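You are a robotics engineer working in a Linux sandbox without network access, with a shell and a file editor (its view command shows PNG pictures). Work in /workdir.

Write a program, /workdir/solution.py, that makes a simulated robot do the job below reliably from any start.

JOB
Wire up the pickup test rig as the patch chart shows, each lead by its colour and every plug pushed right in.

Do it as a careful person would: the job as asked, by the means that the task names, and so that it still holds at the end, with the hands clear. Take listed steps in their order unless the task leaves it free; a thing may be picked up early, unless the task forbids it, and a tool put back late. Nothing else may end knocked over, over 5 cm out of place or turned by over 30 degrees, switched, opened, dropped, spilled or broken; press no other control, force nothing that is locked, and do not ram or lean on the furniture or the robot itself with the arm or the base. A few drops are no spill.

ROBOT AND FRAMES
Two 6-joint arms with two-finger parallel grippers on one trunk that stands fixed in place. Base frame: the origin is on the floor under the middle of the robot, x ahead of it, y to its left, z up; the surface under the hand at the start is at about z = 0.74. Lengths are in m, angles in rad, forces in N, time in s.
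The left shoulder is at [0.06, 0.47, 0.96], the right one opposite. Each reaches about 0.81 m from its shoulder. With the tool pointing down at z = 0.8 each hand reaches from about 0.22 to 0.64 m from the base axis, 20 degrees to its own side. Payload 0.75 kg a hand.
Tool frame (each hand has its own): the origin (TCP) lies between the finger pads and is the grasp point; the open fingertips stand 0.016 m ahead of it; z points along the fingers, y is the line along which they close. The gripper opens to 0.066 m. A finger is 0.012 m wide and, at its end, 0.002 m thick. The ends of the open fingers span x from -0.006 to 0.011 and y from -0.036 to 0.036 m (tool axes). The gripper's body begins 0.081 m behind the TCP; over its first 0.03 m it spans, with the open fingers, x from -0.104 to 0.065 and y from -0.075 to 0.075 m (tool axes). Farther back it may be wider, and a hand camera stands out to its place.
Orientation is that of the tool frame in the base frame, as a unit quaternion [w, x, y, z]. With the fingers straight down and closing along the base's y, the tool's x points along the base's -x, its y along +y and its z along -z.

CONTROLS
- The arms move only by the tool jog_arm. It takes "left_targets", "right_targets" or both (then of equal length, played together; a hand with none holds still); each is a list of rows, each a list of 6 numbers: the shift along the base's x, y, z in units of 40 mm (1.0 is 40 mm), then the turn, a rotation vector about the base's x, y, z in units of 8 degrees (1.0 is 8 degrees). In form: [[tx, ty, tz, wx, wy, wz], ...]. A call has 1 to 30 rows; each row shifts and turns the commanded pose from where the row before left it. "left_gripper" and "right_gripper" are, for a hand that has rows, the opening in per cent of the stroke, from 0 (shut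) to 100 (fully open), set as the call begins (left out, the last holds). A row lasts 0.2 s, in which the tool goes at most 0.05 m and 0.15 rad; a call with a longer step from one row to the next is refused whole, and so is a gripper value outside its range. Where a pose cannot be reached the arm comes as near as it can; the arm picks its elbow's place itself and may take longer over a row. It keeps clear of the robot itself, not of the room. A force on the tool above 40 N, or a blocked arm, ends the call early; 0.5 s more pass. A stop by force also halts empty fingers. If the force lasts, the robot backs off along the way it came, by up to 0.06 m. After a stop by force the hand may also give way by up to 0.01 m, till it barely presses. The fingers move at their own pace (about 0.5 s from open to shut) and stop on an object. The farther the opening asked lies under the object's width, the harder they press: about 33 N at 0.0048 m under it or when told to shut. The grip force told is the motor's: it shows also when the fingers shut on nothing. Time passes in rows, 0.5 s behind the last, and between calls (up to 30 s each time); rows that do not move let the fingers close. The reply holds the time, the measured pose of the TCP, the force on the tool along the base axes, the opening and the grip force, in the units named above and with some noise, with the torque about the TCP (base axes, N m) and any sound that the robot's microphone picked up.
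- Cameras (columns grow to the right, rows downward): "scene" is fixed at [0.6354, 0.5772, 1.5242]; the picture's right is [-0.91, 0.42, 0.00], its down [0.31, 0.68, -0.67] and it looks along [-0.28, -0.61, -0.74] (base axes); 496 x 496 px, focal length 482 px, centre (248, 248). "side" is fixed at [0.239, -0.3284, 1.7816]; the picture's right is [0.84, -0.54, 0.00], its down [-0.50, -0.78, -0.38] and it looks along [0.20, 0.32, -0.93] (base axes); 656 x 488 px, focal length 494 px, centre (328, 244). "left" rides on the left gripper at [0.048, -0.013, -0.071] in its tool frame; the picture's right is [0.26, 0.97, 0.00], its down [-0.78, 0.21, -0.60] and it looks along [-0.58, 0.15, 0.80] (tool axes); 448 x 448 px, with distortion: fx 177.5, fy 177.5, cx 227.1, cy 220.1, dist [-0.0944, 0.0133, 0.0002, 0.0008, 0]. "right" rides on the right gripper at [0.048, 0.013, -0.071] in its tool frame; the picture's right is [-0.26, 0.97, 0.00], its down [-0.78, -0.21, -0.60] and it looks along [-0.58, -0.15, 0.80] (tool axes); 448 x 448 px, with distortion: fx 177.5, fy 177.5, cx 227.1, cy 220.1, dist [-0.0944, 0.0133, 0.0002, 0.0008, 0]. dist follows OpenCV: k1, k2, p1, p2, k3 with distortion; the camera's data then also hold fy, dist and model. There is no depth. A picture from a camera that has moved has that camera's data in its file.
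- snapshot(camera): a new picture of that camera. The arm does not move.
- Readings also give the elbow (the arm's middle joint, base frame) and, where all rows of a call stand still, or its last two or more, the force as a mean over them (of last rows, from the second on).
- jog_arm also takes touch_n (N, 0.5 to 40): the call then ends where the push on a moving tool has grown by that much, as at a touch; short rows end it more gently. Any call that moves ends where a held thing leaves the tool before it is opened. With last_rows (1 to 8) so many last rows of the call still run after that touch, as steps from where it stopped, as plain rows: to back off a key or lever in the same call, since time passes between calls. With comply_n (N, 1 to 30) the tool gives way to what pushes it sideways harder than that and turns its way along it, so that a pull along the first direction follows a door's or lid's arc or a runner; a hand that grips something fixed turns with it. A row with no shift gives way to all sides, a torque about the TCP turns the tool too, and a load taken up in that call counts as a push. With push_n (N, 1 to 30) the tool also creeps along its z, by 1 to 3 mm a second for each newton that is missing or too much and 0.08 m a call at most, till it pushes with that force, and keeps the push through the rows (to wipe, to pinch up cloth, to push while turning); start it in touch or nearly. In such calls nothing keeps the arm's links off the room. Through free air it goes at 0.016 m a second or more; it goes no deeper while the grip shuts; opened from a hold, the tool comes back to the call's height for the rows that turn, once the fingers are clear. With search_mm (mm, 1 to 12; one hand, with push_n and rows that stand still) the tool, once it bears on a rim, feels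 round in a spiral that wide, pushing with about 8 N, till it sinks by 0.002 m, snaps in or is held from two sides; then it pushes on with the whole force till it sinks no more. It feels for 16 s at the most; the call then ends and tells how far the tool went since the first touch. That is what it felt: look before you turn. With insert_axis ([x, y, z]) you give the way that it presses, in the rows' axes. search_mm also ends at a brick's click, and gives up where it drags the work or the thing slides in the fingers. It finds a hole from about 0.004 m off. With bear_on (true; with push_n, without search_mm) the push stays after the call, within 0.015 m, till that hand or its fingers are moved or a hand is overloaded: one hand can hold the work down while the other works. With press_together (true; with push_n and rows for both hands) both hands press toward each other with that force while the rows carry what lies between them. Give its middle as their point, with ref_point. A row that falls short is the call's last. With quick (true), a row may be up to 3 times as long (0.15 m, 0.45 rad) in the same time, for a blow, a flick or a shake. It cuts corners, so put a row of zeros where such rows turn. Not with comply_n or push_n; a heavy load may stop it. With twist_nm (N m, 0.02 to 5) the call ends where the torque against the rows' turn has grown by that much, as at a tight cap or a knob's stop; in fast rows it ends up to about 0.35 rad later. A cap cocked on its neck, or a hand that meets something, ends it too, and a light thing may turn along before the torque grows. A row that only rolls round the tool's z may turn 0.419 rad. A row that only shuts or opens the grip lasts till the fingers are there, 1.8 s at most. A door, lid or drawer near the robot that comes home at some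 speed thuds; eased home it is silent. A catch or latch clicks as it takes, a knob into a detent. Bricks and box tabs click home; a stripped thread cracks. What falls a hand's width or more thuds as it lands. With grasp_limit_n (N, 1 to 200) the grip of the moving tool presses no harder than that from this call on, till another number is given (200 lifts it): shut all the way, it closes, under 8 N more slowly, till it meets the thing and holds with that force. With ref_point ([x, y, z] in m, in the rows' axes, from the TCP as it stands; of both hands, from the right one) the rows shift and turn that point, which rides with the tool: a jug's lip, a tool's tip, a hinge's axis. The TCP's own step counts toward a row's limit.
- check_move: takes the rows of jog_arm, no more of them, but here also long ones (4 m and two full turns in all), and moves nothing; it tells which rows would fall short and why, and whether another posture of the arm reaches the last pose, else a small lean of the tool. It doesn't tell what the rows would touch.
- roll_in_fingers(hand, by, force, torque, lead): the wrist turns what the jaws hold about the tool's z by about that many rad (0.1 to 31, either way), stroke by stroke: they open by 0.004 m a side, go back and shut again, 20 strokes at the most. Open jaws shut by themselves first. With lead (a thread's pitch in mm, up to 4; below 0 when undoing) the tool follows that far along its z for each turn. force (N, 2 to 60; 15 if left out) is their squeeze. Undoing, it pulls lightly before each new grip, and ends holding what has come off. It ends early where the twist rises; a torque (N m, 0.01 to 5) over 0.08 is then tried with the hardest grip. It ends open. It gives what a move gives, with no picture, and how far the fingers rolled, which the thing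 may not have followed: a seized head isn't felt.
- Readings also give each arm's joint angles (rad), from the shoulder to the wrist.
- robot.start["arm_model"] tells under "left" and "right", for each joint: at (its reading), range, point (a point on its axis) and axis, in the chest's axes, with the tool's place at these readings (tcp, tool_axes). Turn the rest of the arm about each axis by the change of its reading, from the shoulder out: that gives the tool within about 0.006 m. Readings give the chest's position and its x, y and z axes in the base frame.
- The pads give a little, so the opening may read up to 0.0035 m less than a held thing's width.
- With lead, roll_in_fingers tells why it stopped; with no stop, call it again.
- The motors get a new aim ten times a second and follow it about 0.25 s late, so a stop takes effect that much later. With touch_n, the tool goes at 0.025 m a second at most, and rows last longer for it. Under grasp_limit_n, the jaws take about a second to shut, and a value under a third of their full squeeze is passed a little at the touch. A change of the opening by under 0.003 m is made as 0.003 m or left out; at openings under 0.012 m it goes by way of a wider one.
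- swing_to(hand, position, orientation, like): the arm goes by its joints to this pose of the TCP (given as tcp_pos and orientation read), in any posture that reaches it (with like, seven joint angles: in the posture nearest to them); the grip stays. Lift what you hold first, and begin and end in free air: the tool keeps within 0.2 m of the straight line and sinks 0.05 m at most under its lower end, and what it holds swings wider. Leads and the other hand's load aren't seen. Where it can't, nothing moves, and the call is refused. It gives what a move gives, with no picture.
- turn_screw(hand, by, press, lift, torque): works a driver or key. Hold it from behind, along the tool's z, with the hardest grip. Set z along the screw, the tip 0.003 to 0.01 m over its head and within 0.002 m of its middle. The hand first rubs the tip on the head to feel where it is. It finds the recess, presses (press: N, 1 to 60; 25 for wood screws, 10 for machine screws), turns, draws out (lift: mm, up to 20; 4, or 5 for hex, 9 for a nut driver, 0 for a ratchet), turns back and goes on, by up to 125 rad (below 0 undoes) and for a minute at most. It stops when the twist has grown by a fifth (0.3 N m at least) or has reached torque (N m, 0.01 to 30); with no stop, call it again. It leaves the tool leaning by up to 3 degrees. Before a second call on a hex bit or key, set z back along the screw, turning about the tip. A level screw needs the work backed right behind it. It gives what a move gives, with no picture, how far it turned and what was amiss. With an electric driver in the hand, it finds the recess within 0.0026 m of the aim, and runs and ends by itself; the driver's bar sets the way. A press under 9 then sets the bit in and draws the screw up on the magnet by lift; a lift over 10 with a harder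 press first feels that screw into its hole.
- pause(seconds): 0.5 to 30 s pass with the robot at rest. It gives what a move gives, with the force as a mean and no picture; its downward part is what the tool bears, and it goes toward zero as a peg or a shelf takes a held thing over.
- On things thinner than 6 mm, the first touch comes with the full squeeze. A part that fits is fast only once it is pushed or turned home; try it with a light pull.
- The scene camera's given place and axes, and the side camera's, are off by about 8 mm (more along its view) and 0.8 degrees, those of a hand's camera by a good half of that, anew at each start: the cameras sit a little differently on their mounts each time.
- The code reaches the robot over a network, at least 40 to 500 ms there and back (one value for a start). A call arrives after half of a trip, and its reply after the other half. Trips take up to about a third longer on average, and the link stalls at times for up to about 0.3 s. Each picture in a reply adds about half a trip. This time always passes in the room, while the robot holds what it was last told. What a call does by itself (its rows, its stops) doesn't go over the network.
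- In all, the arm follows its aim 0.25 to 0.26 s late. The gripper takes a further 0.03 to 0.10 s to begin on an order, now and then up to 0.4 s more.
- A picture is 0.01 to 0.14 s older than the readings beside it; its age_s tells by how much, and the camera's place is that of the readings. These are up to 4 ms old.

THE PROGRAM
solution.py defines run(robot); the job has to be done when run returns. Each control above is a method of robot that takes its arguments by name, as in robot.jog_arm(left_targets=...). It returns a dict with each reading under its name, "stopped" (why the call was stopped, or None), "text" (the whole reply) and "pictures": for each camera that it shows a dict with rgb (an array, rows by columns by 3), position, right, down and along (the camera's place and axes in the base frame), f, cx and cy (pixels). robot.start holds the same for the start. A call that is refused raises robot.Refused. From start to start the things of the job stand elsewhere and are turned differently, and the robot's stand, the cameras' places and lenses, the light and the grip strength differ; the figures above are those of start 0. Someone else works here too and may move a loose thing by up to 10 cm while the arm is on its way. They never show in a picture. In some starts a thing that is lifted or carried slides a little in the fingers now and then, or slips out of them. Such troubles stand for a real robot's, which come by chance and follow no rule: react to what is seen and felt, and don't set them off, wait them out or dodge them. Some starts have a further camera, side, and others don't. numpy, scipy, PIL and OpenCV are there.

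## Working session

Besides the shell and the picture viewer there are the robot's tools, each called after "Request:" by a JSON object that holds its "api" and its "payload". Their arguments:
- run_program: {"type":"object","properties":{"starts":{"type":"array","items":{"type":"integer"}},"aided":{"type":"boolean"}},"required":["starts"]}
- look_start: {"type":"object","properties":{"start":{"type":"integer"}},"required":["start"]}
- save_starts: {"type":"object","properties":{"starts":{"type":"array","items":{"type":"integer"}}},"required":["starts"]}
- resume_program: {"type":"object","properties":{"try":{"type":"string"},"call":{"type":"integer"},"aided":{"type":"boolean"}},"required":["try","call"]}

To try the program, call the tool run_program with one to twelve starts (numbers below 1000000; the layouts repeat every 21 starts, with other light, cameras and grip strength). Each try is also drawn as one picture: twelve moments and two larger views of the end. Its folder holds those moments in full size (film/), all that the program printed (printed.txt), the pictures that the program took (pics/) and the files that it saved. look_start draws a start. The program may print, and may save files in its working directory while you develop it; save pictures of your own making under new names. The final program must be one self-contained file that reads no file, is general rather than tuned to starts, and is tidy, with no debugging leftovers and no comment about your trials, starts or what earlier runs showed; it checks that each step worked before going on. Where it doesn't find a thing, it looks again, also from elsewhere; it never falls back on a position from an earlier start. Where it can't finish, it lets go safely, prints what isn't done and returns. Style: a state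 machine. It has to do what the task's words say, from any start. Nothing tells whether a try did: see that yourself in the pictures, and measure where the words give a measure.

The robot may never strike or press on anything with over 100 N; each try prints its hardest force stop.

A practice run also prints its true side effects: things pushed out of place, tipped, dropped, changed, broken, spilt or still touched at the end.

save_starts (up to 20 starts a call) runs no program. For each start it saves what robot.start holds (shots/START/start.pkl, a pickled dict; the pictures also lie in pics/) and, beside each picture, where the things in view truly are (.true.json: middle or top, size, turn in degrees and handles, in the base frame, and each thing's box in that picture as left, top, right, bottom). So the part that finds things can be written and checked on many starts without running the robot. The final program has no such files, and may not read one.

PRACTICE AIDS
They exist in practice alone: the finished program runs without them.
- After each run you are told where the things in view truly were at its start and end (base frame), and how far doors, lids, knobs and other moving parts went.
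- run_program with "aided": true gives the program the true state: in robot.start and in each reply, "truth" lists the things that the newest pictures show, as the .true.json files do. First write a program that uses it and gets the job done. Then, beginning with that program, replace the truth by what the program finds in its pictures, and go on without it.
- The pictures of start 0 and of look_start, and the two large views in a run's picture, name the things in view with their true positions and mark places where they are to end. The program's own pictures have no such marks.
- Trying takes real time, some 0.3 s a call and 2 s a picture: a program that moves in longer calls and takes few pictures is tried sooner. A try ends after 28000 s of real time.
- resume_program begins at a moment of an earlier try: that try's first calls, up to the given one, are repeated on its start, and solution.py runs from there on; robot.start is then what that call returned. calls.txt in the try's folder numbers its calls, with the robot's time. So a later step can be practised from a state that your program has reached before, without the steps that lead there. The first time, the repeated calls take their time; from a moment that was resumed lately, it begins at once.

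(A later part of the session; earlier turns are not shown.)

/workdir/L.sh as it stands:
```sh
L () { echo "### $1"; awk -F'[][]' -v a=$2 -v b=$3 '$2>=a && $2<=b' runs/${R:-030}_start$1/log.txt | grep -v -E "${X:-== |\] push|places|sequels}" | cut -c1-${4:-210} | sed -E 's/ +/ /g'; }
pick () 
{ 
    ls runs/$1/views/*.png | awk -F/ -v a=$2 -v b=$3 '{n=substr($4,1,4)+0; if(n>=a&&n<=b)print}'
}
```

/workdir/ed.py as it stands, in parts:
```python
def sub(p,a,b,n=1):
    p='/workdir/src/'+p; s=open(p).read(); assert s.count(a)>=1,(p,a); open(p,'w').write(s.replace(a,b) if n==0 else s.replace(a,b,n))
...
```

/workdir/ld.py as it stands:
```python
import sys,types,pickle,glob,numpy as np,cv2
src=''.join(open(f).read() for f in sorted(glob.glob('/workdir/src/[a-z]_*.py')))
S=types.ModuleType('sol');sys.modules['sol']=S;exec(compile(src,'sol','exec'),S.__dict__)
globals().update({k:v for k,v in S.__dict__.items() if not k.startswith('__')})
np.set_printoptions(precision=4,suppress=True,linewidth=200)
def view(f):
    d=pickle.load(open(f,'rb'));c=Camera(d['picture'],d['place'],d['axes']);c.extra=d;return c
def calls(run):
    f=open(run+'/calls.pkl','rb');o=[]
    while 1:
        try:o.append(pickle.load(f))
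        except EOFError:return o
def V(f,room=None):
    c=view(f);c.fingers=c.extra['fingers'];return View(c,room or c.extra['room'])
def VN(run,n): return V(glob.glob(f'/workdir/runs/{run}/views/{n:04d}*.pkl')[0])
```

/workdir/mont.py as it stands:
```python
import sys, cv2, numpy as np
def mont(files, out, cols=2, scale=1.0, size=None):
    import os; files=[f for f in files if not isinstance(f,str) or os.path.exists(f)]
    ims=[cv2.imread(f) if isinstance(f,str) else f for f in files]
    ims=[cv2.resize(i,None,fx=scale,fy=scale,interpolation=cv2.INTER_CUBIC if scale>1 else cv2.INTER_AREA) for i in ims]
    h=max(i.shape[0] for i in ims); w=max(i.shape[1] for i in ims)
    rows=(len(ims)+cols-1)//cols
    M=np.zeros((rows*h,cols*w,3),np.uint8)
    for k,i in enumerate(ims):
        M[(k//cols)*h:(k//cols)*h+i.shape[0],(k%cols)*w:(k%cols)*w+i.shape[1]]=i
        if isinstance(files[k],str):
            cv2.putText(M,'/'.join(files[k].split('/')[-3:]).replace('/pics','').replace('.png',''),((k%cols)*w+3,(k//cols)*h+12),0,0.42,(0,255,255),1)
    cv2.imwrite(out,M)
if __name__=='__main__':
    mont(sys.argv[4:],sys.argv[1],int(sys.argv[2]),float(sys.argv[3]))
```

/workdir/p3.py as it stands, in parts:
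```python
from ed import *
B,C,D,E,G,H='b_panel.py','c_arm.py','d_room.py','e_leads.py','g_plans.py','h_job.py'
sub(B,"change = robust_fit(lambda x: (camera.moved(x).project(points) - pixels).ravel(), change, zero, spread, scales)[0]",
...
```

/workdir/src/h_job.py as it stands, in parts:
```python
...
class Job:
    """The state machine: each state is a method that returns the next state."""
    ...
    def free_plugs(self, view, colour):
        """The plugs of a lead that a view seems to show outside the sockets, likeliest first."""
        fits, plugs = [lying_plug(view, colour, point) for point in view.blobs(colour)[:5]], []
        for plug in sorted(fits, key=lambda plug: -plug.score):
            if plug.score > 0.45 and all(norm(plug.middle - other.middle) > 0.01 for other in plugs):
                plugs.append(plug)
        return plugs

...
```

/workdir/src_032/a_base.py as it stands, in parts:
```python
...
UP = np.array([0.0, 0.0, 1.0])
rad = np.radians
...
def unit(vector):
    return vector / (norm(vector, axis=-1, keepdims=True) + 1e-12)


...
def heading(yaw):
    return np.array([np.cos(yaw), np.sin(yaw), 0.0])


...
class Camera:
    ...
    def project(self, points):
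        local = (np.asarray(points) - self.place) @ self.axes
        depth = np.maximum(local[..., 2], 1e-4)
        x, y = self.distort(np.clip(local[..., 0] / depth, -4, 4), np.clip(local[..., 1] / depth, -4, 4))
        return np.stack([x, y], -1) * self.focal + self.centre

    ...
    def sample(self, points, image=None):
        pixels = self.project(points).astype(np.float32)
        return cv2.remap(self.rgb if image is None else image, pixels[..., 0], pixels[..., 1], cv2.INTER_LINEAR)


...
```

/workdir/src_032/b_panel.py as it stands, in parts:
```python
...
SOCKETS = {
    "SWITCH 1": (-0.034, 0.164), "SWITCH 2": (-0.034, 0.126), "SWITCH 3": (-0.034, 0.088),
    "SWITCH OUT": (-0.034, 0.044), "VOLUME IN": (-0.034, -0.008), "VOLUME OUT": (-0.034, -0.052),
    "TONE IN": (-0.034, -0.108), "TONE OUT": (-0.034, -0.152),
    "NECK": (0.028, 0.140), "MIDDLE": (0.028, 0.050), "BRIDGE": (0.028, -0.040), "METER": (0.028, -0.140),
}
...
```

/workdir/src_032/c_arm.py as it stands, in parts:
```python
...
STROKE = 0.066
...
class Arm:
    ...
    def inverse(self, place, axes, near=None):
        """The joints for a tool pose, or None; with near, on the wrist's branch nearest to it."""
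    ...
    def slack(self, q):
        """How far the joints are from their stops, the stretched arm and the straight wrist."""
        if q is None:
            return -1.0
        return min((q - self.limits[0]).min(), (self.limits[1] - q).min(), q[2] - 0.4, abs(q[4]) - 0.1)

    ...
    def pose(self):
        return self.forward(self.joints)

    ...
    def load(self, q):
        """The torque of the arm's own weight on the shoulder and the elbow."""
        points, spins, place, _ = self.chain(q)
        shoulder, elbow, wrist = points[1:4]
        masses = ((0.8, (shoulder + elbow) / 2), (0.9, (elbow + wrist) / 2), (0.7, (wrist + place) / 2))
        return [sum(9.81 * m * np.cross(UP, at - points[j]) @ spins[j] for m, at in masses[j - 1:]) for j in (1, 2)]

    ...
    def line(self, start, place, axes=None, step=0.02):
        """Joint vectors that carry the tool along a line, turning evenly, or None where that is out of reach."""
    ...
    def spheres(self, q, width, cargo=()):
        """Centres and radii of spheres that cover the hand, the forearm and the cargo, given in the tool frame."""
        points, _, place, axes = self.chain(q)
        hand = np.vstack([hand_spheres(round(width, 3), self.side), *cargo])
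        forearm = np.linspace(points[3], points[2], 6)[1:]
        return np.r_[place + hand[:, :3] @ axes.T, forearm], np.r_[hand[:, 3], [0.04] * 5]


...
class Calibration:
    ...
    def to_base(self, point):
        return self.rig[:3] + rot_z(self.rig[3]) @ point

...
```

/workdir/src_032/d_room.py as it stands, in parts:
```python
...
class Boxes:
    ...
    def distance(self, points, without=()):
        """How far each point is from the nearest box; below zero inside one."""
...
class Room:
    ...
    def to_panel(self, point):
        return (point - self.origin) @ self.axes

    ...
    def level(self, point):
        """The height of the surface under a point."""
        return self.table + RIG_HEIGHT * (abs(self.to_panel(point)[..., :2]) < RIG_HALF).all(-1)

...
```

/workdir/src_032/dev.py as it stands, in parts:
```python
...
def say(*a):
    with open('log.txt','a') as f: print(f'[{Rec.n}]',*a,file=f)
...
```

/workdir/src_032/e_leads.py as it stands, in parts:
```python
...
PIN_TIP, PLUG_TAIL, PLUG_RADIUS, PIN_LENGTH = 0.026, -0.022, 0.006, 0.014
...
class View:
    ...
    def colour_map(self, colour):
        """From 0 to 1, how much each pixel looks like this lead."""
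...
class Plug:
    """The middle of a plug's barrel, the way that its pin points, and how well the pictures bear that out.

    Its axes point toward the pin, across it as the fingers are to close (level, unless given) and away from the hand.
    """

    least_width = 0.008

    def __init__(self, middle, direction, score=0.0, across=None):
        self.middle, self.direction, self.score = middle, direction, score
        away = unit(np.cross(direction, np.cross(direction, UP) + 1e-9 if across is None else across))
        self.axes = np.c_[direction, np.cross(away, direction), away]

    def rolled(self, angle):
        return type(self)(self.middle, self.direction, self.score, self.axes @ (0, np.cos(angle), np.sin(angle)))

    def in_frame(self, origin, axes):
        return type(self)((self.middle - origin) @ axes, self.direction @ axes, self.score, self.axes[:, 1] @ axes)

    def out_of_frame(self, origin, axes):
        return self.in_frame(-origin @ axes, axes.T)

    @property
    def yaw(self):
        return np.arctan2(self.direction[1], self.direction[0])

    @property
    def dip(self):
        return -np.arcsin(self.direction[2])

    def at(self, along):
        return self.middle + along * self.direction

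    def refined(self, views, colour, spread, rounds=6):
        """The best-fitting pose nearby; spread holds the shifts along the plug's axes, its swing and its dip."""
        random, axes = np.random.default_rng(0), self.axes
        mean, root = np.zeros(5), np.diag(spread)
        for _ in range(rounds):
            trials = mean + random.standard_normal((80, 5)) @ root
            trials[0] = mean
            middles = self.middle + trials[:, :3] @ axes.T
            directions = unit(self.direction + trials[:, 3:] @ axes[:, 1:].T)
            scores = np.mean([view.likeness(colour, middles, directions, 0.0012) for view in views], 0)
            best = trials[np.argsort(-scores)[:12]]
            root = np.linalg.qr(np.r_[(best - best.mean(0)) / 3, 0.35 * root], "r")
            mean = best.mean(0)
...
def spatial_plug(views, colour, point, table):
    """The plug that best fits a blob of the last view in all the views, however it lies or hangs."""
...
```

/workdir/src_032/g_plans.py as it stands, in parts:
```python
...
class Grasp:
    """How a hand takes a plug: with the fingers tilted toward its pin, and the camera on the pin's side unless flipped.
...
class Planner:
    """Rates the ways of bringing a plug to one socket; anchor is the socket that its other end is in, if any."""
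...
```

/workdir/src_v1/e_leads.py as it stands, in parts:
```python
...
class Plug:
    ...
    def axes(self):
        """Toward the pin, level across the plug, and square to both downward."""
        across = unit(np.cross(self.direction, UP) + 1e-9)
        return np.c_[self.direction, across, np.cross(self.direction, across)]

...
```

```bash
cd /workdir && . L.sh; R=032 X='== |\] push|sequels|peck|hole|cords' L 23 440 640 190 | head -70; pick 032_start23 470 560; pick 032_start31 600 700
```

```text
### 23
[442] guesses ['<[175.6 260.6 -36. ] yaw -111 dip 0.0 s 0.95>', '<[212.7 246.3 -36. ] yaw -110 dip -0.0 s 0.93>']
[442] places [(np.float64(0.8), [-175.0, -90.0]), (np.float64(0.8), [-175.0, -150.0]), (np.float64(0.8), [-155.0, -150.0]), (np.float64(0.8), [-175.0, -30.0]), (np.float64(0.8), [-155.0, -90
[442] plan 14 6.33 <[242.4 379.8 -36. ] yaw 157 dip -0.0 s 0.93> left tilt -30 z [ 0.4924 -0.0868 -0.866 ] rest <[-175. -30. -32.] yaw 85 dip -0.0 s 0.00>
[449] width 0.0026 28.1 passes 3 miss [ 0.6 -0.6 2.9]
[459] guesses ['<[-182. -32.9 -36. ] yaw -164 dip -0.0 s 0.79>', '<[-135.1 9.5 -36. ] yaw -52 dip 0.0 s 0.69>', '<[-143.5 45.2 -36. ] yaw 168 dip 0.0 s 0.61>']
[461] plugs ['<[-182.5 -30.1 -40. ] yaw -131 dip 27.9 s 0.66>', '<[-167.6 -11.2 -38.9] yaw -157 dip 28.8 s 0.68>'] ['<[-182.4 -30.3 -39.9] yaw -132 dip 28.6 s 0.66>', '<[-167.3 -11.5 
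[461] places [(np.float64(1.0), [-175.0, -150.0]), (np.float64(1.0), [-175.0, -30.0]), (np.float64(1.1), [-155.0, -90.0]), (np.float64(1.1), [-155.0, -150.0]), (np.float64(1.1), [-175.0, -90
[461] plan 87 7.45 <[-182.4 -30.3 -39.9] yaw -132 dip 28.6 s 0.66> right tilt 32 z [-0.034 -0.0487 -0.9982] rest None
[463] measure <[-181.8 -27.4 -37.7] yaw -154 dip 4.0 s 0.72> <[-182.2 -26.7 -36.3] yaw -157 dip 2.3 s 0.72> shift [-4.2 2.2 -1.8] base [np.float64(0.59)]
[463] SETBACK yellow the plug is not where it was 
[467] guesses ['<[-153.4 50.3 -36. ] yaw 146 dip -0.0 s 0.84>', '<[-119.3 20.9 -36. ] yaw -50 dip 0.0 s 0.71>', '<[-169.9 -8.3 -36. ] yaw -169 dip 0.0 s 0.58>']
[469] plugs ['<[-159.5 25. 12.3] yaw 166 dip -34.0 s 0.72>'] ['<[-159.4 24.9 12.4] yaw 168 dip -35.1 s 0.72>']
[469] places [(np.float64(1.2), [-155.0, -150.0]), (np.float64(1.2), [-155.0, -210.0]), (np.float64(1.2), [-175.0, -270.0]), (np.float64(1.3), [-175.0, 30.0]), (np.float64(1.3), [-175.0, -30
[469] plan 420 7.71 <[-131.8 38.2 -36. ] yaw 147 dip -0.0 s 1.00> right tilt -30 z [ 0.4698 -0.171 -0.866 ] rest <[-155. -150. -32.] yaw 85 dip -0.0 s 0.00>
[476] width 0.0023 28.1 passes 3 miss [-1.9 -1. 3.7]
[486] guesses ['<[-196.6 -196.8 -36. ] yaw -167 dip -0.0 s 0.83>', '<[-196.2 -222.6 -36. ] yaw -141 dip 0.0 s 0.83>', '<[-159.7 -183.9 -36. ] yaw -64 dip 0.0 s 0.60>']
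[488] plugs ['<[-196.2 -196.6 -35.6] yaw -169 dip -0.9 s 0.80>', '<[-196.1 -221.1 -31.8] yaw -131 dip 21.8 s 0.80>', '<[-182.7 -130.4 -12.8] yaw 123 dip 21.1 s 0.59>'] ['<[-196.2 -196.7 
[488] plan 192 4.41 <[-196.3 -220.9 -31.9] yaw -131 dip 20.5 s 0.80> right tilt 32 z [-0.094 -0.1759 -0.9799] rest None
[490] measure <[-196.7 -221.3 -32.7] yaw -131 dip 19.3 s 0.79> <[-196.8 -221.3 -32.4] yaw -130 dip 19.1 s 0.79> shift [0.8 0.1 0.2] base [np.float64(0.5)]
[494] width 0.0109 28.3 passes 1 miss [-0.3 0.4 0.7]
[495] inhand 0.85 [ 0.5 0.5 -0. ] 0.0109
[496] way 0.94 yaw -15 [ 0.81 0.61 1.84 -1.72 0.71 2.31]
[496] landing [-160. -108. -42.]
[501] inhand 0.93 [-1.2 0.2 0. ] 0.0109
[510] SNAP TONE IN attempt 4
[513] standing 0
[513] SEATED TONE IN attempt 4
[516] guesses ['<[ -99.2 -104.8 -36. ] yaw -95 dip 0.0 s 0.82>', '<[-84.5 -46.5 6. ] yaw 26 dip -0.0 s 0.68>']
[518] plugs ['<[-103.3 -100.8 -26.3] yaw -92 dip 24.4 s 0.84>'] ['<[-102.2 -100.1 -28. ] yaw -88 dip 28.6 s 0.84>']
[518] places [(np.float64(2.4), [-150.0, 26.0]), (np.float64(2.5), [-170.0, -25.0]), (np.float64(2.7), [-147.0, -20.0]), (np.float64(2.9), [-164.0, -70.0]), (np.float64(3.3), [-157.0, -112.0
[518] plan 2 6.08 <[-102.2 -100.1 -28. ] yaw -88 dip 28.6 s 0.84> right tilt 45 z [ 0.7656 -0.0745 -0.6389] rest <[-150.3 25.8 -20.3] yaw 74 dip 40.1 s 0.00>
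[520] measure <[-102.1 -103.3 -28.8] yaw -89 dip 25.5 s 0.85> <[-102.2 -103.1 -29.2] yaw -88 dip 28.2 s 0.85> shift [ 3.3 -0.3 -0.1] base [np.float64(0.63)]
[525] width 0.0198 28.0 passes 2 miss [ 4.1 0.2 -0.5]
[526] SETBACK yellow stopped in row 3 (right hand): the held thing left the tool; the commanded pose is now the measured one 
[530] guesses ['<[-104.7 -90.8 6. ] yaw -88 dip -0.0 s 0.87>', '<[-54.4 -45.5 6. ] yaw 20 dip 0.0 s 0.80>']
[532] plugs ['<[ -99.5 -102.5 -26.5] yaw -87 dip 20.4 s 0.85>'] ['<[ -99.5 -102.2 -27.3] yaw -86 dip 26.2 s 0.85>']
[532] places [(np.float64(2.5), [-150.0, 26.0]), (np.float64(2.7), [-170.0, -25.0]), (np.float64(2.8), [-147.0, -20.0]), (np.float64(3.1), [-164.0, -70.0]), (np.float64(3.6), [-157.0, -112.0
[532] SETBACK yellow found no way to take the plug 
[536] guesses []
[538] guesses []
[540] guesses ['<[-86.9 -41.1 6. ] yaw 168 dip 0.0 s 0.74>', '<[ -1.9 -83.1 6. ] yaw -46 dip -0.0 s 0.65>', '<[-62.8 -46.9 6. ] yaw 158 dip 0.0 s 0.64>', '<[-21.7 -65.8 6. ] yaw 145 
[542] plugs ['<[-100.9 -87.7 -17. ] yaw -88 dip 12.2 s 0.70>'] ['<[-101.4 -87.7 -16.9] yaw -87 dip 12.5 s 0.70>']
[542] places [(np.float64(2.9), [-150.0, 26.0]), (np.float64(3.1), [-170.0, -25.0]), (np.float64(3.2), [-147.0, -20.0]), (np.float64(3.5), [-164.0, -70.0]), (np.float64(3.8), [-157.0, -112.0
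[542] plan 2 8.31 <[-101.4 -87.7 -16.9] yaw -87 dip 12.5 s 0.70> right tilt 45 z [ 0.7979 -0.2214 -0.5607] rest <[-150.3 25.8 -20.3] yaw 74 dip 40.1 s 0.00>
[547] measure <[-100.4 -100.8 -26. ] yaw -89 dip 17.2 s 0.80> <[-101. -100.7 -26.2] yaw -87 dip 24.3 s 0.80> shift [14.8 6.3 -0.2] base [np.float64(0.5)]
[551] width 0.0142 28.6 passes 1 miss [-1.8 1.8 0.6]
[552] SETBACK yellow stopped in row 3 (right hand): the held thing left the tool; the commanded pose is now the measured one 
[556] RIG MOVED [ 0.531 -0.0649 0.7807 0.2436] [ 0.5274 -0.0649 0.7807] 0.2212489171116303
[556] guesses ['<[-113.8 -95.5 6. ] yaw -100 dip 0.0 s 0.89>', '<[ 3.8 -30.5 6. ] yaw 5 dip 0.0 s 0.86>', '<[ 19.2 -29.7 6. ] yaw 3 dip 0.0 s 0.84>', '<[-19. -33.4 6. ] yaw -170 
[558] plugs [] []
[560] plugs [] []
[562] guesses ['<[-21.6 -57.7 6. ] yaw -18 dip -0.0 s 0.81>', '<[-32. -54.4 6. ] yaw -17 dip -0.0 s 0.81>', '<[-69. -43.5 6. ] yaw 163 dip -0.0 s 0.68>']
[564] plugs [] []
[566] plugs [] []
[568] guesses ['<[-111.1 -59.6 -36. ] yaw 147 dip -0.0 s 0.76>', '<[-68.8 -74.1 6. ] yaw -23 dip 0.0 s 0.73>', '<[-35.3 -87.5 6. ] yaw -23 dip 0.0 s 0.67>']
[570] plugs [] []
[572] plugs ['<[ -19.1 -106.9 56.4] yaw -135 dip -74.4 s 0.62>'] ['<[ -19.1 -106.7 56.4] yaw -135 dip -73.6 s 0.62>']
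[572] places [(np.float64(3.0), [-174.0, 20.0]), (np.float64(3.2), [-170.0, -25.0]), (np.float64(3.2), [-150.0, 26.0]), (np.float64(3.4), [-147.0, -20.0]), (np.float64(3.5), [-164.0, -70.0])
[572] plan 81 9.75 <[ -19.1 -106.7 56.4] yaw -135 dip -73.6 s 0.62> right tilt -30 z [ 0.8993 0.3119 -0.3064] rest <[-170. -25.5 -31.8] yaw 90 dip 11.5 s 0.00>
[576] measure <[ -8.4 -104.2 58.7] yaw -45 dip -85.0 s 0.68> <[ -9.2 -104.8 58.7] yaw -61 dip -86.9 s 0.68> shift [-0.1 -2.1 10.1] base [np.float64(0.43)]
[581] width 0.002 27.5 passes 2 miss [0.2 0. 0.2]
[581] SETBACK yellow the fingers missed the plug 
[585] guesses ['<[-25.5 -14. 6. ] yaw 141 dip 0.0 s 0.82>', '<[ 10. -101.5 6. ] yaw -127 dip -0.0 s 0.78>', '<[ 18.4 -90.9 6. ] yaw -110 dip -0.0 s 0.65>', '<[ 21.1 -58. 6. ] ya
[587] plugs [] []
[589] plugs ['<[ -34.3 -101.6 53.9] yaw -97 dip 45.9 s 0.66>'] ['<[ -34.3 -101.6 53.9] yaw -97 dip 45.9 s 0.66>']
[589] places [(np.float64(3.3), [-164.0, -70.0]), (np.float64(3.4), [-150.0, 26.0]), (np.float64(3.4), [-170.0, -25.0]), (np.float64(3.4), [-147.0, -20.0]), (np.float64(3.9), [-157.0, -112.0
[589] plan 355 5.39 <[ -34.3 -101.6 53.9] yaw -97 dip 45.9 s 0.66> right tilt 42 z [ 0.1853 0.0719 -0.98 ] rest None
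[591] measure <[ -33.2 -108.1 49.5] yaw -103 dip 61.8 s 0.65> <[ -33.2 -108.1 49.5] yaw -103 dip 61.7 s 0.65> shift [ 7.6 -2.3 -0.9] base [np.float64(0.66)]
[597] width 0.0026 28.1 passes 3 miss [-2.3 -0.6 0.1]
runs/032_start23/views/0486_yellow_find.png
runs/032_start23/views/0488_yellow_find_across.png
runs/032_start23/views/0490_yellow_measure.png
runs/032_start23/views/0495_yellow_pick.png
runs/032_start23/views/0501_yellow_aim.png
runs/032_start23/views/0502_scene_hover.png
runs/032_start23/views/0513_yellow_standing.png
runs/032_start23/views/0514_scene.png
runs/032_start23/views/0516_yellow_find.png
runs/032_start23/views/0518_yellow_find_across.png
runs/032_start23/views/0520_yellow_measure.png
runs/032_start23/views/0530_yellow_find.png
runs/032_start23/views/0532_yellow_find_across.png
runs/032_start23/views/0536_yellow_find.png
runs/032_start23/views/0538_yellow_find.png
runs/032_start23/views/0540_yellow_find.png
runs/032_start23/views/0542_yellow_find_across.png
runs/032_start23/views/0544_yellow_measure_across.png
runs/032_start23/views/0547_yellow_measure.png
runs/032_start23/views/0556_yellow_find.png
runs/032_start23/views/0558_yellow_find_across.png
runs/032_start23/views/0560_yellow_find_across.png
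runs/032_start31/views/0618_yellow_standing.png
runs/032_start31/views/0619_scene.png
runs/032_start31/views/0621_yellow_standing.png
runs/032_start31/views/0631_yellow_standing.png
runs/032_start31/views/0632_scene.png
runs/032_start31/views/0634_yellow_find.png
runs/032_start31/views/0636_yellow_find_across.png
runs/032_start31/views/0638_yellow_measure_across.png
runs/032_start31/views/0641_yellow_measure.png
runs/032_start31/views/0652_yellow_find.png
runs/032_start31/views/0654_yellow_find_across.png
runs/032_start31/views/0656_yellow_measure.png
runs/032_start31/views/0667_yellow_find.png
runs/032_start31/views/0669_yellow_find_across.png
runs/032_start31/views/0671_yellow_measure.png
runs/032_start31/views/0682_yellow_find.png
runs/032_start31/views/0684_yellow_find_across.png
runs/032_start31/views/0686_yellow_measure.png
runs/032_start31/views/0697_yellow_find.png
runs/032_start31/views/0699_yellow_find_across.png
```

```bash
cd /workdir && python3 mont.py /tmp/m.png 3 1.3 runs/032_start23/views/0514_scene.png runs/032_start23/views/0516_yellow_find.png runs/032_start23/views/0518_yellow_find_across.png runs/032_start31/views/0632_scene.png runs/032_start31/views/0652_yellow_find.png runs/032_start31/views/0654_yellow_find_across.png && echo ok
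```

```text
ok
```

View /tmp/m.png

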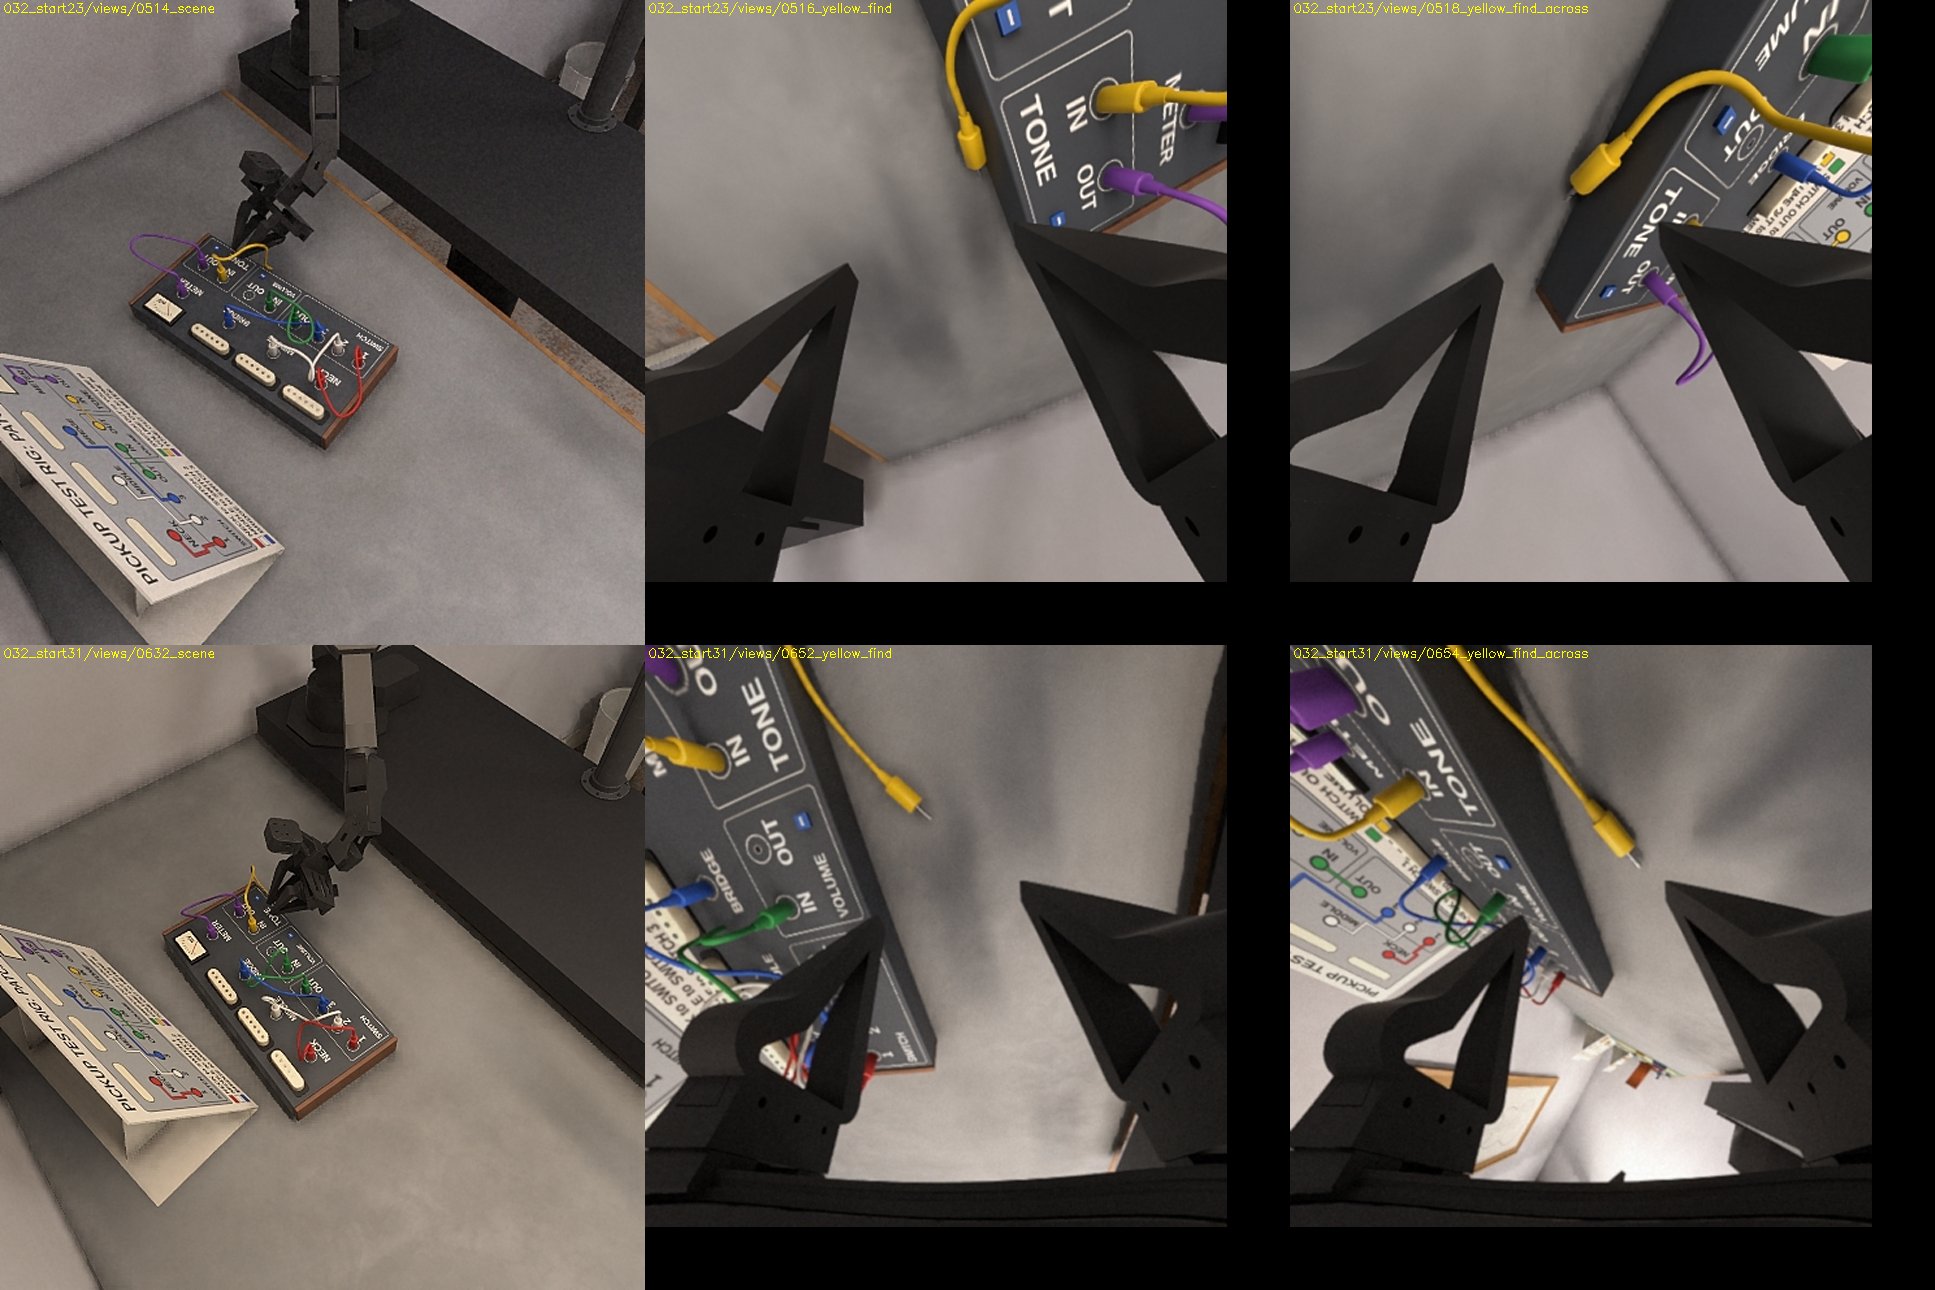

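```bash
cd /workdir && . L.sh; R=032 X='== |\] push|sequels|peck|hole|cords|places|guesses' L 31 632 720 200; cat > t46.py <<'E'
from ld import *
S.say=lambda *a:None
l,job,state=pickle.load(open(sorted(glob.glob('runs/032_start31/ck/6[45]*.pkl'))[-1],'rb'))
room=job.room;arm=job.arms[1]
print(SOCKETS, arm.limits, room.origin, room.yaw)
P=Planner(room,job.arms,'VOLUME OUT','TONE IN',lambda:0)
print([(g.arm.name,round(np.degrees(g.tilt)),round(c,1)) for g,c in P.direct_grasps])
plug=Plug(room.to_base((-0.135,-0.056,-0.036)),heading(room.yaw+rad(130)))
for tilt in (22,32,42):
  for sk in (0,0.35,0.7,1.0):
    o=[]
    for roll in (-30,-15,0,15,30):
        g=Grasp(arm,rad(tilt),skew=sk);r=plug.rolled(rad(roll));place,axes=g.pose(r)
        q=arm.inverse(place+0.001*UP-0.0025*r.axes[:,2],axes);w=g.opening/100*STROKE
        if q is None:o.append('none');continue
        c,rr=arm.spheres(q,w)
        d={n:(room.hard.distance(c,[m for m in room.hard.boxes if m!=n])-rr).min() for n in room.hard.boxes}
        n=min(d,key=d.get)
        o.append(f'{arm.slack(q):5.2f} {n[:8]:8s}{d[n]*1000:5.1f}')
    print(tilt,sk,' | '.join(o))
E
python3 t46.py
```

```text
### 31
[636] plugs ['<[-163.6 -129.7 -36.3] yaw 159 dip 1.3 s 0.92>'] ['<[-163.5 -129.3 -35.7] yaw 158 dip -0.4 s 0.92>']
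[636] plan 71 3.59 <[-163.5 -129.3 -35.7] yaw 158 dip -0.4 s 0.92> right tilt 0 z [-0.0059 0.0024 -1. ] rest <[-170. -25.5 -31.8] yaw 90 dip 11.5 s 0.00>
[641] measure <[-162.3 -129.4 -36.3] yaw 157 dip -1.7 s 0.93> <[-162.4 -129.5 -36.6] yaw 158 dip -0.8 s 0.93> shift [-1.1 0.1 0.9] base [np.float64(0.67)]
[645] width 0.0102 32.7 passes 1 miss [1. 0.6 0.6]
[654] plugs ['<[-135.5 -58.7 -37.7] yaw 125 dip -0.1 s 0.91>'] ['<[-135.3 -58.6 -37.3] yaw 125 dip -0.8 s 0.91>']
[654] plan 33 5.58 <[-135.3 -58.6 -37.3] yaw 125 dip -0.8 s 0.91> right tilt -15 z [ 0.1396 -0.2021 -0.9694] rest <[-170. -25.5 -31.8] yaw 90 dip 11.5 s 0.00>
[656] measure <[-136.4 -58.1 -37.4] yaw 125 dip 0.2 s 0.93> <[-136.4 -58.1 -36.7] yaw 125 dip -0.6 s 0.93> shift [ 1. -0.6 -0.7] base [np.float64(0.61)]
[660] width 0.0102 33.6 passes 1 miss [ 1.2 0.5 -0.3]
[669] plugs ['<[-129.1 -56.3 -37.3] yaw 121 dip -1.2 s 0.91>'] ['<[-128.7 -56. -37.2] yaw 121 dip -1.3 s 0.91>']
[669] plan 18 7.4 <[-128.7 -56. -37.2] yaw 121 dip -1.3 s 0.91> right tilt -15 z [ 0.1872 -0.1475 -0.9712] rest <[-170. -25.5 -31.8] yaw 90 dip 11.5 s 0.00>
[671] measure <[-129.8 -55.5 -37.2] yaw 120 dip -0.2 s 0.93> <[-129.8 -55.5 -36.4] yaw 121 dip -1.0 s 0.93> shift [ 1. -0.7 -0.7] base [np.float64(0.64)]
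[675] width 0.0102 33.0 passes 1 miss [1.6 1.6 0.3]
[684] plugs ['<[-134.2 -49.3 -37.8] yaw 128 dip 0.5 s 0.91>'] ['<[-134. -49.2 -37.3] yaw 128 dip -1.1 s 0.91>']
[684] plan 30 9.16 <[-134. -49.2 -37.3] yaw 128 dip -1.1 s 0.91> right tilt -15 z [ 0.206 -0.1267 -0.9703] rest <[-170. -25.5 -31.8] yaw 90 dip 11.5 s 0.00>
[686] measure <[-135.2 -49. -37.2] yaw 127 dip 0.7 s 0.93> <[-135.2 -49. -36.4] yaw 128 dip -1.2 s 0.93> shift [ 0.9 -0.8 -0.8] base [np.float64(0.66)]
[690] width 0.0102 32.8 passes 1 miss [ 0.3 1.9 -0.7]
[699] plugs ['<[-138.8 -52.6 -37.4] yaw 130 dip 1.3 s 0.92>'] ['<[-138.7 -52.6 -36.6] yaw 131 dip -0.8 s 0.92>']
[699] plan 36 10.28 <[-138.7 -52.6 -36.6] yaw 131 dip -0.8 s 0.92> right tilt 0 z [-0.0089 0.0107 -0.9999] rest <[-164. -69.8 -31.8] yaw 104 dip 11.5 s 0.00>
[701] measure <[-139.3 -53.2 -36.5] yaw 131 dip 0.8 s 0.92> <[-139.2 -53.2 -35.8] yaw 131 dip -1.1 s 0.92> shift [-0.1 -0.8 -0.9] base [np.float64(0.69)]
[706] width 0.0102 33.7 passes 2 miss [-1.4 0.6 1. ]
[715] plugs ['<[-155.4 -77.4 -36.8] yaw 147 dip -0.6 s 0.92>'] ['<[-155.1 -77. -36.3] yaw 146 dip -0.5 s 0.92>']
[715] plan 53 11.71 <[-155.1 -77. -36.3] yaw 146 dip -0.5 s 0.92> right tilt -15 z [ 0.206 -0.1411 -0.9683] rest <[-170. -25.5 -31.8] yaw 90 dip 11.5 s 0.00>
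[719] measure <[-155.3 -77.4 -36.2] yaw 146 dip -1.0 s 0.92> <[-155.1 -77. -36.5] yaw 146 dip -0.3 s 0.92> shift [-0. 0. 0.2] base [np.float64(0.48)]
{'SWITCH 1': (-0.034, 0.164), 'SWITCH 2': (-0.034, 0.126), 'SWITCH 3': (-0.034, 0.088), 'SWITCH OUT': (-0.034, 0.044), 'VOLUME IN': (-0.034, -0.008), 'VOLUME OUT': (-0.034, -0.052), 'TONE IN': (-0.034, -0.108), 'TONE OUT': (-0.034, -0.152), 'NECK': (0.028, 0.14), 'MIDDLE': (0.028, 0.05), 'BRIDGE': (0.028, -0.04), 'METER': (0.028, -0.14)} [[-3.0543 -1.8151  0.0349 -3.0543 -1.8326 -3.0543]
 [ 3.0543  1.2217  3.1067  3.0543  2.1991  3.0543]] [ 0.5232 -0.0558  0.7834] -0.013552417137901292
[('right', 42, np.float64(0.7)), ('left', 32, np.float64(3.1)), ('right', 32, np.float64(1.3)), ('right', 22, np.float64(2.0)), ('left', 37, np.float64(3.1)), ('right', 37, np.float64(1.0)), ('right', 47, np.float64(1.2)), ('left', 27, np.float64(3.2)), ('right', 27, np.float64(1.6)), ('right', 52, np.float64(1.7))]
22 0  0.30 table    -2.8 |  0.51 TONE OUT -5.9 |  0.47 TONE OUT-18.2 |  0.30 TONE OUT-17.8 |  0.06 rig     -26.3
22 0.35  0.31 table    -4.7 |  0.34 rig      -1.3 |  0.53 rig      -7.8 |  0.40 rig     -13.5 |  0.20 rig     -21.7
22 0.7  0.37 table    -5.3 |  0.18 table    -1.1 |  0.46 rig      -5.8 |  0.47 rig     -11.0 |  0.30 rig     -17.0
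22 1.0  0.19 table    -7.8 |  0.07 table    -0.5 |  0.32 rig      -2.0 |  0.52 rig     -11.5 |  0.36 rig     -18.3
32 0  0.52 rig     -16.0 |  0.52 TONE OUT -8.2 |  0.43 TONE OUT-22.6 |  0.28 TONE OUT-22.1 |  0.06 rig     -31.1
32 0.35  0.53 rig     -13.8 |  0.48 rig     -14.1 |  0.52 rig     -13.5 |  0.41 rig     -18.3 |  0.24 rig     -25.3
32 0.7  0.54 table   -20.4 |  0.36 rig      -2.3 |  0.42 rig      -9.3 |  0.51 rig     -14.7 |  0.38 rig     -18.5
32 1.0  0.28 table   -33.8 |  0.32 table    -0.3 |  0.20 rig      -0.5 |  0.51 rig      -9.2 |  0.45 rig     -16.7
42 0  0.48 rig     -28.2 |  0.45 rig     -32.0 |  0.37 rig     -28.7 |  0.24 rig     -32.8 |  0.06 rig     -38.6
42 0.35  0.47 table   -23.0 |  0.51 rig     -18.5 |  0.48 rig     -21.3 |  0.40 rig     -24.4 |  0.27 rig     -30.2
42 0.7  0.45 table   -45.5 |  0.54 table   -16.1 |  0.49 rig      -9.9 |  0.53 rig     -16.2 |  0.43 rig     -22.2
42 1.0  0.36 table   -59.5 |  0.54 table   -23.3 |  0.31 rig      -0.2 |  0.37 rig      -7.3 |  0.53 rig     -14.5
```

```bash
cd /workdir && cat > t47.py <<'E'
import re,glob,numpy as np
pat=r'<\[\s*([-\d.]+)\s+([-\d.]+)\s+([-\d.]+)\s*\] yaw ([-\d]+) dip ([-\d.]+) s ([\d.]+)>'
w=lambda a:(a+180)%360-180
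for f in sorted(glob.glob('runs/0[23]*_start*/log.txt')):
    if int(f[5:8])<22: continue
    L=open(f).read().split('\n');pend=None;col=None;laid=False
    for l in L:
        m=re.match(r'\[\d+\] == (\w+) (\w+)',l)
        if m:
            col=m[2]
            if m[1]=='lay_down' and pend: laid=True
        if '] plan ' in l:
            ps=[list(map(float,p)) for p in re.findall(pat,l)]
            if pend and laid and pend[0]==col:
                F0,R=pend[1];F1=ps[0]
                print(f[5:-8],col,'F0',np.round(F0[:5]).astype(int),'R',np.round(R[:5]).astype(int),'F1',np.round(F1[:5]).astype(int),' pull',[round(F0[0]-R[0]),round(F0[1]-R[1]),w(F0[3]-R[3])],'spring',[round(F1[0]-R[0]),round(F1[1]-R[1]),w(F1[3]-R[3])],'direct' if len(ps)==1 else 'AGAIN')
            pend=(col,ps) if len(ps)==2 and ps[1][4]>5 else None;laid=False
E
python3 t47.py | sed -E 's/ +/ /g' | cut -c1-190
```

```text
023_start1 red F0 [ -8 215 -24 112 41] R [-131 99 -17 -146 50] F1 [-119 104 -22 -179 43] pull [123, 116, -102.0] spring [12, 5, -33.0] direct
023_start4 red F0 [-18 210 -22 149 46] R [-128 152 -17 -173 50] F1 [-105 167 -14 -139 73] pull [111, 58, -38.0] spring [23, 15, 34.0] direct
029_start1 blue F0 [-136 -5 -36 -163 -1] R [-147 -53 -22 -129 34] F1 [-137 -48 -34 -144 7] pull [10, 48, -34.0] spring [10, 6, -15.0] AGAIN
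029_start1 blue F0 [-137 -48 -34 -144 7] R [-147 -53 -22 -129 34] F1 [-135 -47 -36 -144 6] pull [10, 6, -15.0] spring [12, 6, -15.0] AGAIN
029_start1 blue F0 [-135 -47 -36 -144 6] R [-145 -20 -22 -136 34] F1 [-144 -22 -34 -145 8] pull [10, -27, -8.0] spring [1, -2, -9.0] AGAIN
029_start13 blue F0 [-150 115 -28 -165 31] R [-145 -20 -22 -136 34] F1 [-134 -25 -28 -124 27] pull [-6, 135, -29.0] spring [10, -5, 12.0] direct
030_start11 yellow F0 [ -74 -58 8 -165 0] R [-170 -26 -32 90 12] F1 [-192 -69 -35 163 0] pull [96, -33, 105.0] spring [-22, -43, 73.0] direct
031_start1 blue F0 [-146 135 -27 173 28] R [-162 111 -32 109 12] F1 [-162 106 -33 22 0] pull [15, 24, 64.0] spring [0, -5, -87.0] direct
031_start18 white F0 [-168 106 -29 -118 14] R [-172 25 -32 -86 12] F1 [-172 34 -33 -104 4] pull [4, 81, -32.0] spring [0, 8, -18.0] direct
031_start20 green F0 [-115 142 -34 100 2] R [-174 110 -32 82 12] F1 [-157 95 -34 118 4] pull [58, 32, 18.0] spring [16, -15, 36.0] direct
032_start31 yellow F0 [-164 -129 -36 158 0] R [-170 -26 -32 90 12] F1 [-135 -59 -37 125 -1] pull [6, -104, 68.0] spring [35, -33, 35.0] AGAIN
032_start31 yellow F0 [-135 -59 -37 125 -1] R [-170 -26 -32 90 12] F1 [-129 -56 -37 121 -1] pull [35, -33, 35.0] spring [41, -30, 31.0] AGAIN
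032_start31 yellow F0 [-129 -56 -37 121 -1] R [-170 -26 -32 90 12] F1 [-134 -49 -37 128 -1] pull [41, -30, 31.0] spring [36, -24, 38.0] AGAIN
032_start31 yellow F0 [-134 -49 -37 128 -1] R [-170 -26 -32 90 12] F1 [-139 -53 -37 131 -1] pull [36, -24, 38.0] spring [31, -27, 41.0] AGAIN
032_start31 yellow F0 [-139 -53 -37 131 -1] R [-164 -70 -32 104 12] F1 [-155 -77 -36 146 0] pull [25, 17, 27.0] spring [9, -7, 42.0] AGAIN
032_start31 yellow F0 [-155 -77 -36 146 0] R [-170 -26 -32 90 12] F1 [ -99 -162 -10 105 28] pull [15, -52, 56.0] spring [71, -136, 15.0] direct
032_start31 yellow F0 [-138 -50 -39 129 0] R [-170 -26 -32 90 12] F1 [-140 -54 -37 132 -1] pull [32, -24, 39.0] spring [30, -29, 42.0] AGAIN
032_start31 yellow F0 [-140 -54 -37 132 -1] R [-170 -26 -32 90 12] F1 [-139 -55 -37 131 -1] pull [30, -29, 42.0] spring [31, -30, 41.0] AGAIN
032_start31 yellow F0 [-139 -55 -37 131 -1] R [-170 -26 -32 90 12] F1 [-141 -54 -37 135 -1] pull [31, -30, 41.0] spring [29, -29, 45.0] AGAIN
032_start31 yellow F0 [-141 -54 -37 135 -1] R [-170 -26 -32 90 12] F1 [-125 -47 -34 119 3] pull [29, -29, 45.0] spring [45, -21, 29.0] AGAIN
032_start31 yellow F0 [-125 -47 -34 119 3] R [-170 -26 -32 90 12] F1 [-134 -49 -36 127 0] pull [45, -21, 29.0] spring [36, -24, 37.0] AGAIN
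032_start31 yellow F0 [-134 -49 -36 127 0] R [-170 -26 -32 90 12] F1 [-136 -52 -37 129 -1] pull [36, -24, 37.0] spring [34, -27, 39.0] AGAIN
032_start31 yellow F0 [-136 -52 -37 129 -1] R [-170 -26 -32 90 12] F1 [-131 -45 -37 125 -1] pull [34, -27, 39.0] spring [39, -20, 35.0] AGAIN
```

```bash
cd /workdir && cat > p1.py <<'E'
from ed import *
sub('e_leads.py','''    least_width = 0.008

    def __init__''','''    least_width, behind = 0.008, 0.0

    def __init__''')
sub('e_leads.py','''    least_width = 0.0

''','''    least_width = 0.0


class TracedPiece(CordPiece):
    """A piece of cord some way behind its plug, which may stand in the air."""

    behind = 0.06


def traced_pieces(views, colour, plug, room):
    """Follows the cord from a plug's tail through the views, and returns pieces of it."""
    random, step = np.random.default_rng(0), 0.008
    maps = [cv2.blur(view.colour_map(colour), (3, 3)) for view in views]
    paths, seen, costs = plug.at(PLUG_TAIL + np.array([[[step], [0]]])), np.zeros((1, 0)), np.zeros(1)
    for _ in range(10):
        paths, seen, costs = (np.repeat(each, 3000 // len(each), 0) for each in (paths, seen, costs))
        bends = 0.25 * random.standard_normal((len(paths), 3))
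        ends = paths[:, -1] + step * unit(unit(paths[:, -1] - paths[:, -2]) + bends)
        shown = np.min([view.camera.sample(ends[None], image)[0] for view, image in zip(views, maps)], 0)
        costs += 1.5 * (bends ** 2).sum(1) - shown
        best = np.argsort(costs)[:100]
        paths, seen, costs = np.hstack([paths, ends[:, None]])[best], np.c_[seen, shown][best], costs[best]
    pieces = []
    for k in (3, 5, 7):
        (before, (x, y, z), after), score = paths[0, k:k + 3], min(seen[0, :k + 1].mean() + 0.4, 1)
        if seen[0, k - 1] > 0.3 and score > 0.8:
            middle = np.array([x, y, max(z - 0.003, room.level(np.array([x, y, z])) + PLUG_RADIUS + 0.001)])
            pieces.append(TracedPiece(middle, unit(before - after), score))
    say('traced', np.round(seen[0], 1), [np.round(room.to_panel(p.middle) * 1000) for p in pieces])
    return pieces

''')
E
python3 p1.py; cat > t48.py <<'E'
from ld import *
import re
S.say=lambda *a:print(*a)
tiles=[]
cases=[('032_start23',516,518),('032_start23',530,532),('032_start23',540,542),('032_start31',634,636),('032_start31',652,654)]
import random as R;R.seed(int(sys.argv[1]))
fs=glob.glob('runs/032_start*/views/*_find_across.pkl');R.shuffle(fs)
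if sys.argv[1]!='0': cases=[]
for f in fs:
    if len(cases)>=10:break
    run=f.split('/')[1];n=int(f.split('/')[-1][:4])
    w=[g for g in sorted(glob.glob(f'runs/{run}/views/*_find.pkl')) if int(g.split('/')[-1][:4])<n][-1]
    col=f.split('/')[-1].split('_')[1]
    if col in view(f).extra['room'].plugged.values(): cases.append((run,int(w.split('/')[-1][:4]),n))
for run,a,b in cases:
    vs=[VN(run,a),VN(run,b)];room=vs[1].room
    col=glob.glob(f'runs/{run}/views/{b:04d}*.pkl')[0].split('/')[-1].split('_')[1]
    near=Job.free_plugs(None,vs[1],col)
    ps=[spatial_plug(vs,col,p.middle,room.table) for p in near[:3]]
    if not ps: continue
    p=max(ps,key=lambda p:p.score)
    print(run,a,b,col,round(p.score,2),end=' ')
    pcs=traced_pieces(vs,col,p,room)
    for v in vs:
        im=cv2.resize(v.camera.rgb[...,::-1],None,fx=2,fy=2)
        for q in pcs:
            u=(v.camera.project(np.array([q.at(-0.004),q.at(0.004)])+0.003*UP)*2+0.5).astype(int);cv2.line(im,tuple(map(int,u[0])),tuple(map(int,u[1])),(255,0,255),2)
        c=(v.camera.project(p.at(-0.04))*2).astype(int).clip(170,896-170)
        tiles.append(im[c[1]-170:c[1]+170,c[0]-170:c[0]+170])
while len(tiles)%4:tiles.append(tiles[0]*0)
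cv2.imwrite('/tmp/m.png',np.vstack([np.hstack(tiles[i:i+4]) for i in range(0,len(tiles),4)]))
E
python3 t48.py 0
```

```text
032_start23 516 518 yellow 0.84 traced [1.  1.  1.  1.  1.  1.  1.  0.7 1.  1. ] [array([-102.,  -60.,   -9.]), array([-102.,  -52.,    5.]), array([-105.,  -56.,   20.])]
032_start23 530 532 yellow 0.85 traced [1. 1. 1. 1. 1. 1. 1. 1. 1. 1.] [array([-101.,  -60.,  -12.]), array([-98., -52.,   1.]), array([-93., -52.,  16.])]
032_start23 540 542 yellow 0.7 traced [0.9 0.9 0.9 0.9 1.  1.  1.  1.  1.  1. ] [array([-95., -51.,   7.]), array([-90., -49.,  14.]), array([-88., -49.,  30.])]
032_start31 634 636 yellow 0.92 traced [1. 1. 1. 1. 1. 1. 1. 0. 0. 0.] [array([-124., -150.,  -34.]), array([-112., -159.,  -26.]), array([-104., -167.,  -15.])]
032_start31 652 654 yellow 0.91 traced [1. 1. 1. 1. 1. 1. 1. 1. 1. 1.] [array([-111.,  -97.,  -35.]), array([-104., -112.,  -35.]), array([ -99., -126.,  -32.])]
032_start23 585 587 yellow 0.82 traced [1.  1.  0.9 1.  1.  1.  0.9 1.  1.  1. ] [array([-107.,  -54.,  -22.]), array([-103.,  -41.,  -13.]), array([-97., -35.,  -0.])]
032_start21 434 436 purple 0.95 traced [1. 1. 1. 1. 1. 1. 1. 1. 0. 0.] [array([-97., -94.,  -2.]), array([ -85., -103.,    7.]), array([ -72., -113.,    7.])]
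032_start31 775 777 yellow 0.92 traced [1. 1. 1. 1. 1. 1. 1. 1. 1. 1.] [array([-111.,  -91.,  -35.]), array([-104., -106.,  -35.]), array([ -99., -121.,  -35.])]
032_start30 456 459 purple 0.93 traced [1. 1. 1. 0. 0. 0. 0. 0. 0. 0.] [array([ -85., -132.,    7.])]
032_start24 436 438 purple 0.95 traced [1.  1.  1.  1.  1.  0.4 0.  0.  0.  0. ] [array([-93., -86.,   7.]), array([-80., -94.,   7.])]
```

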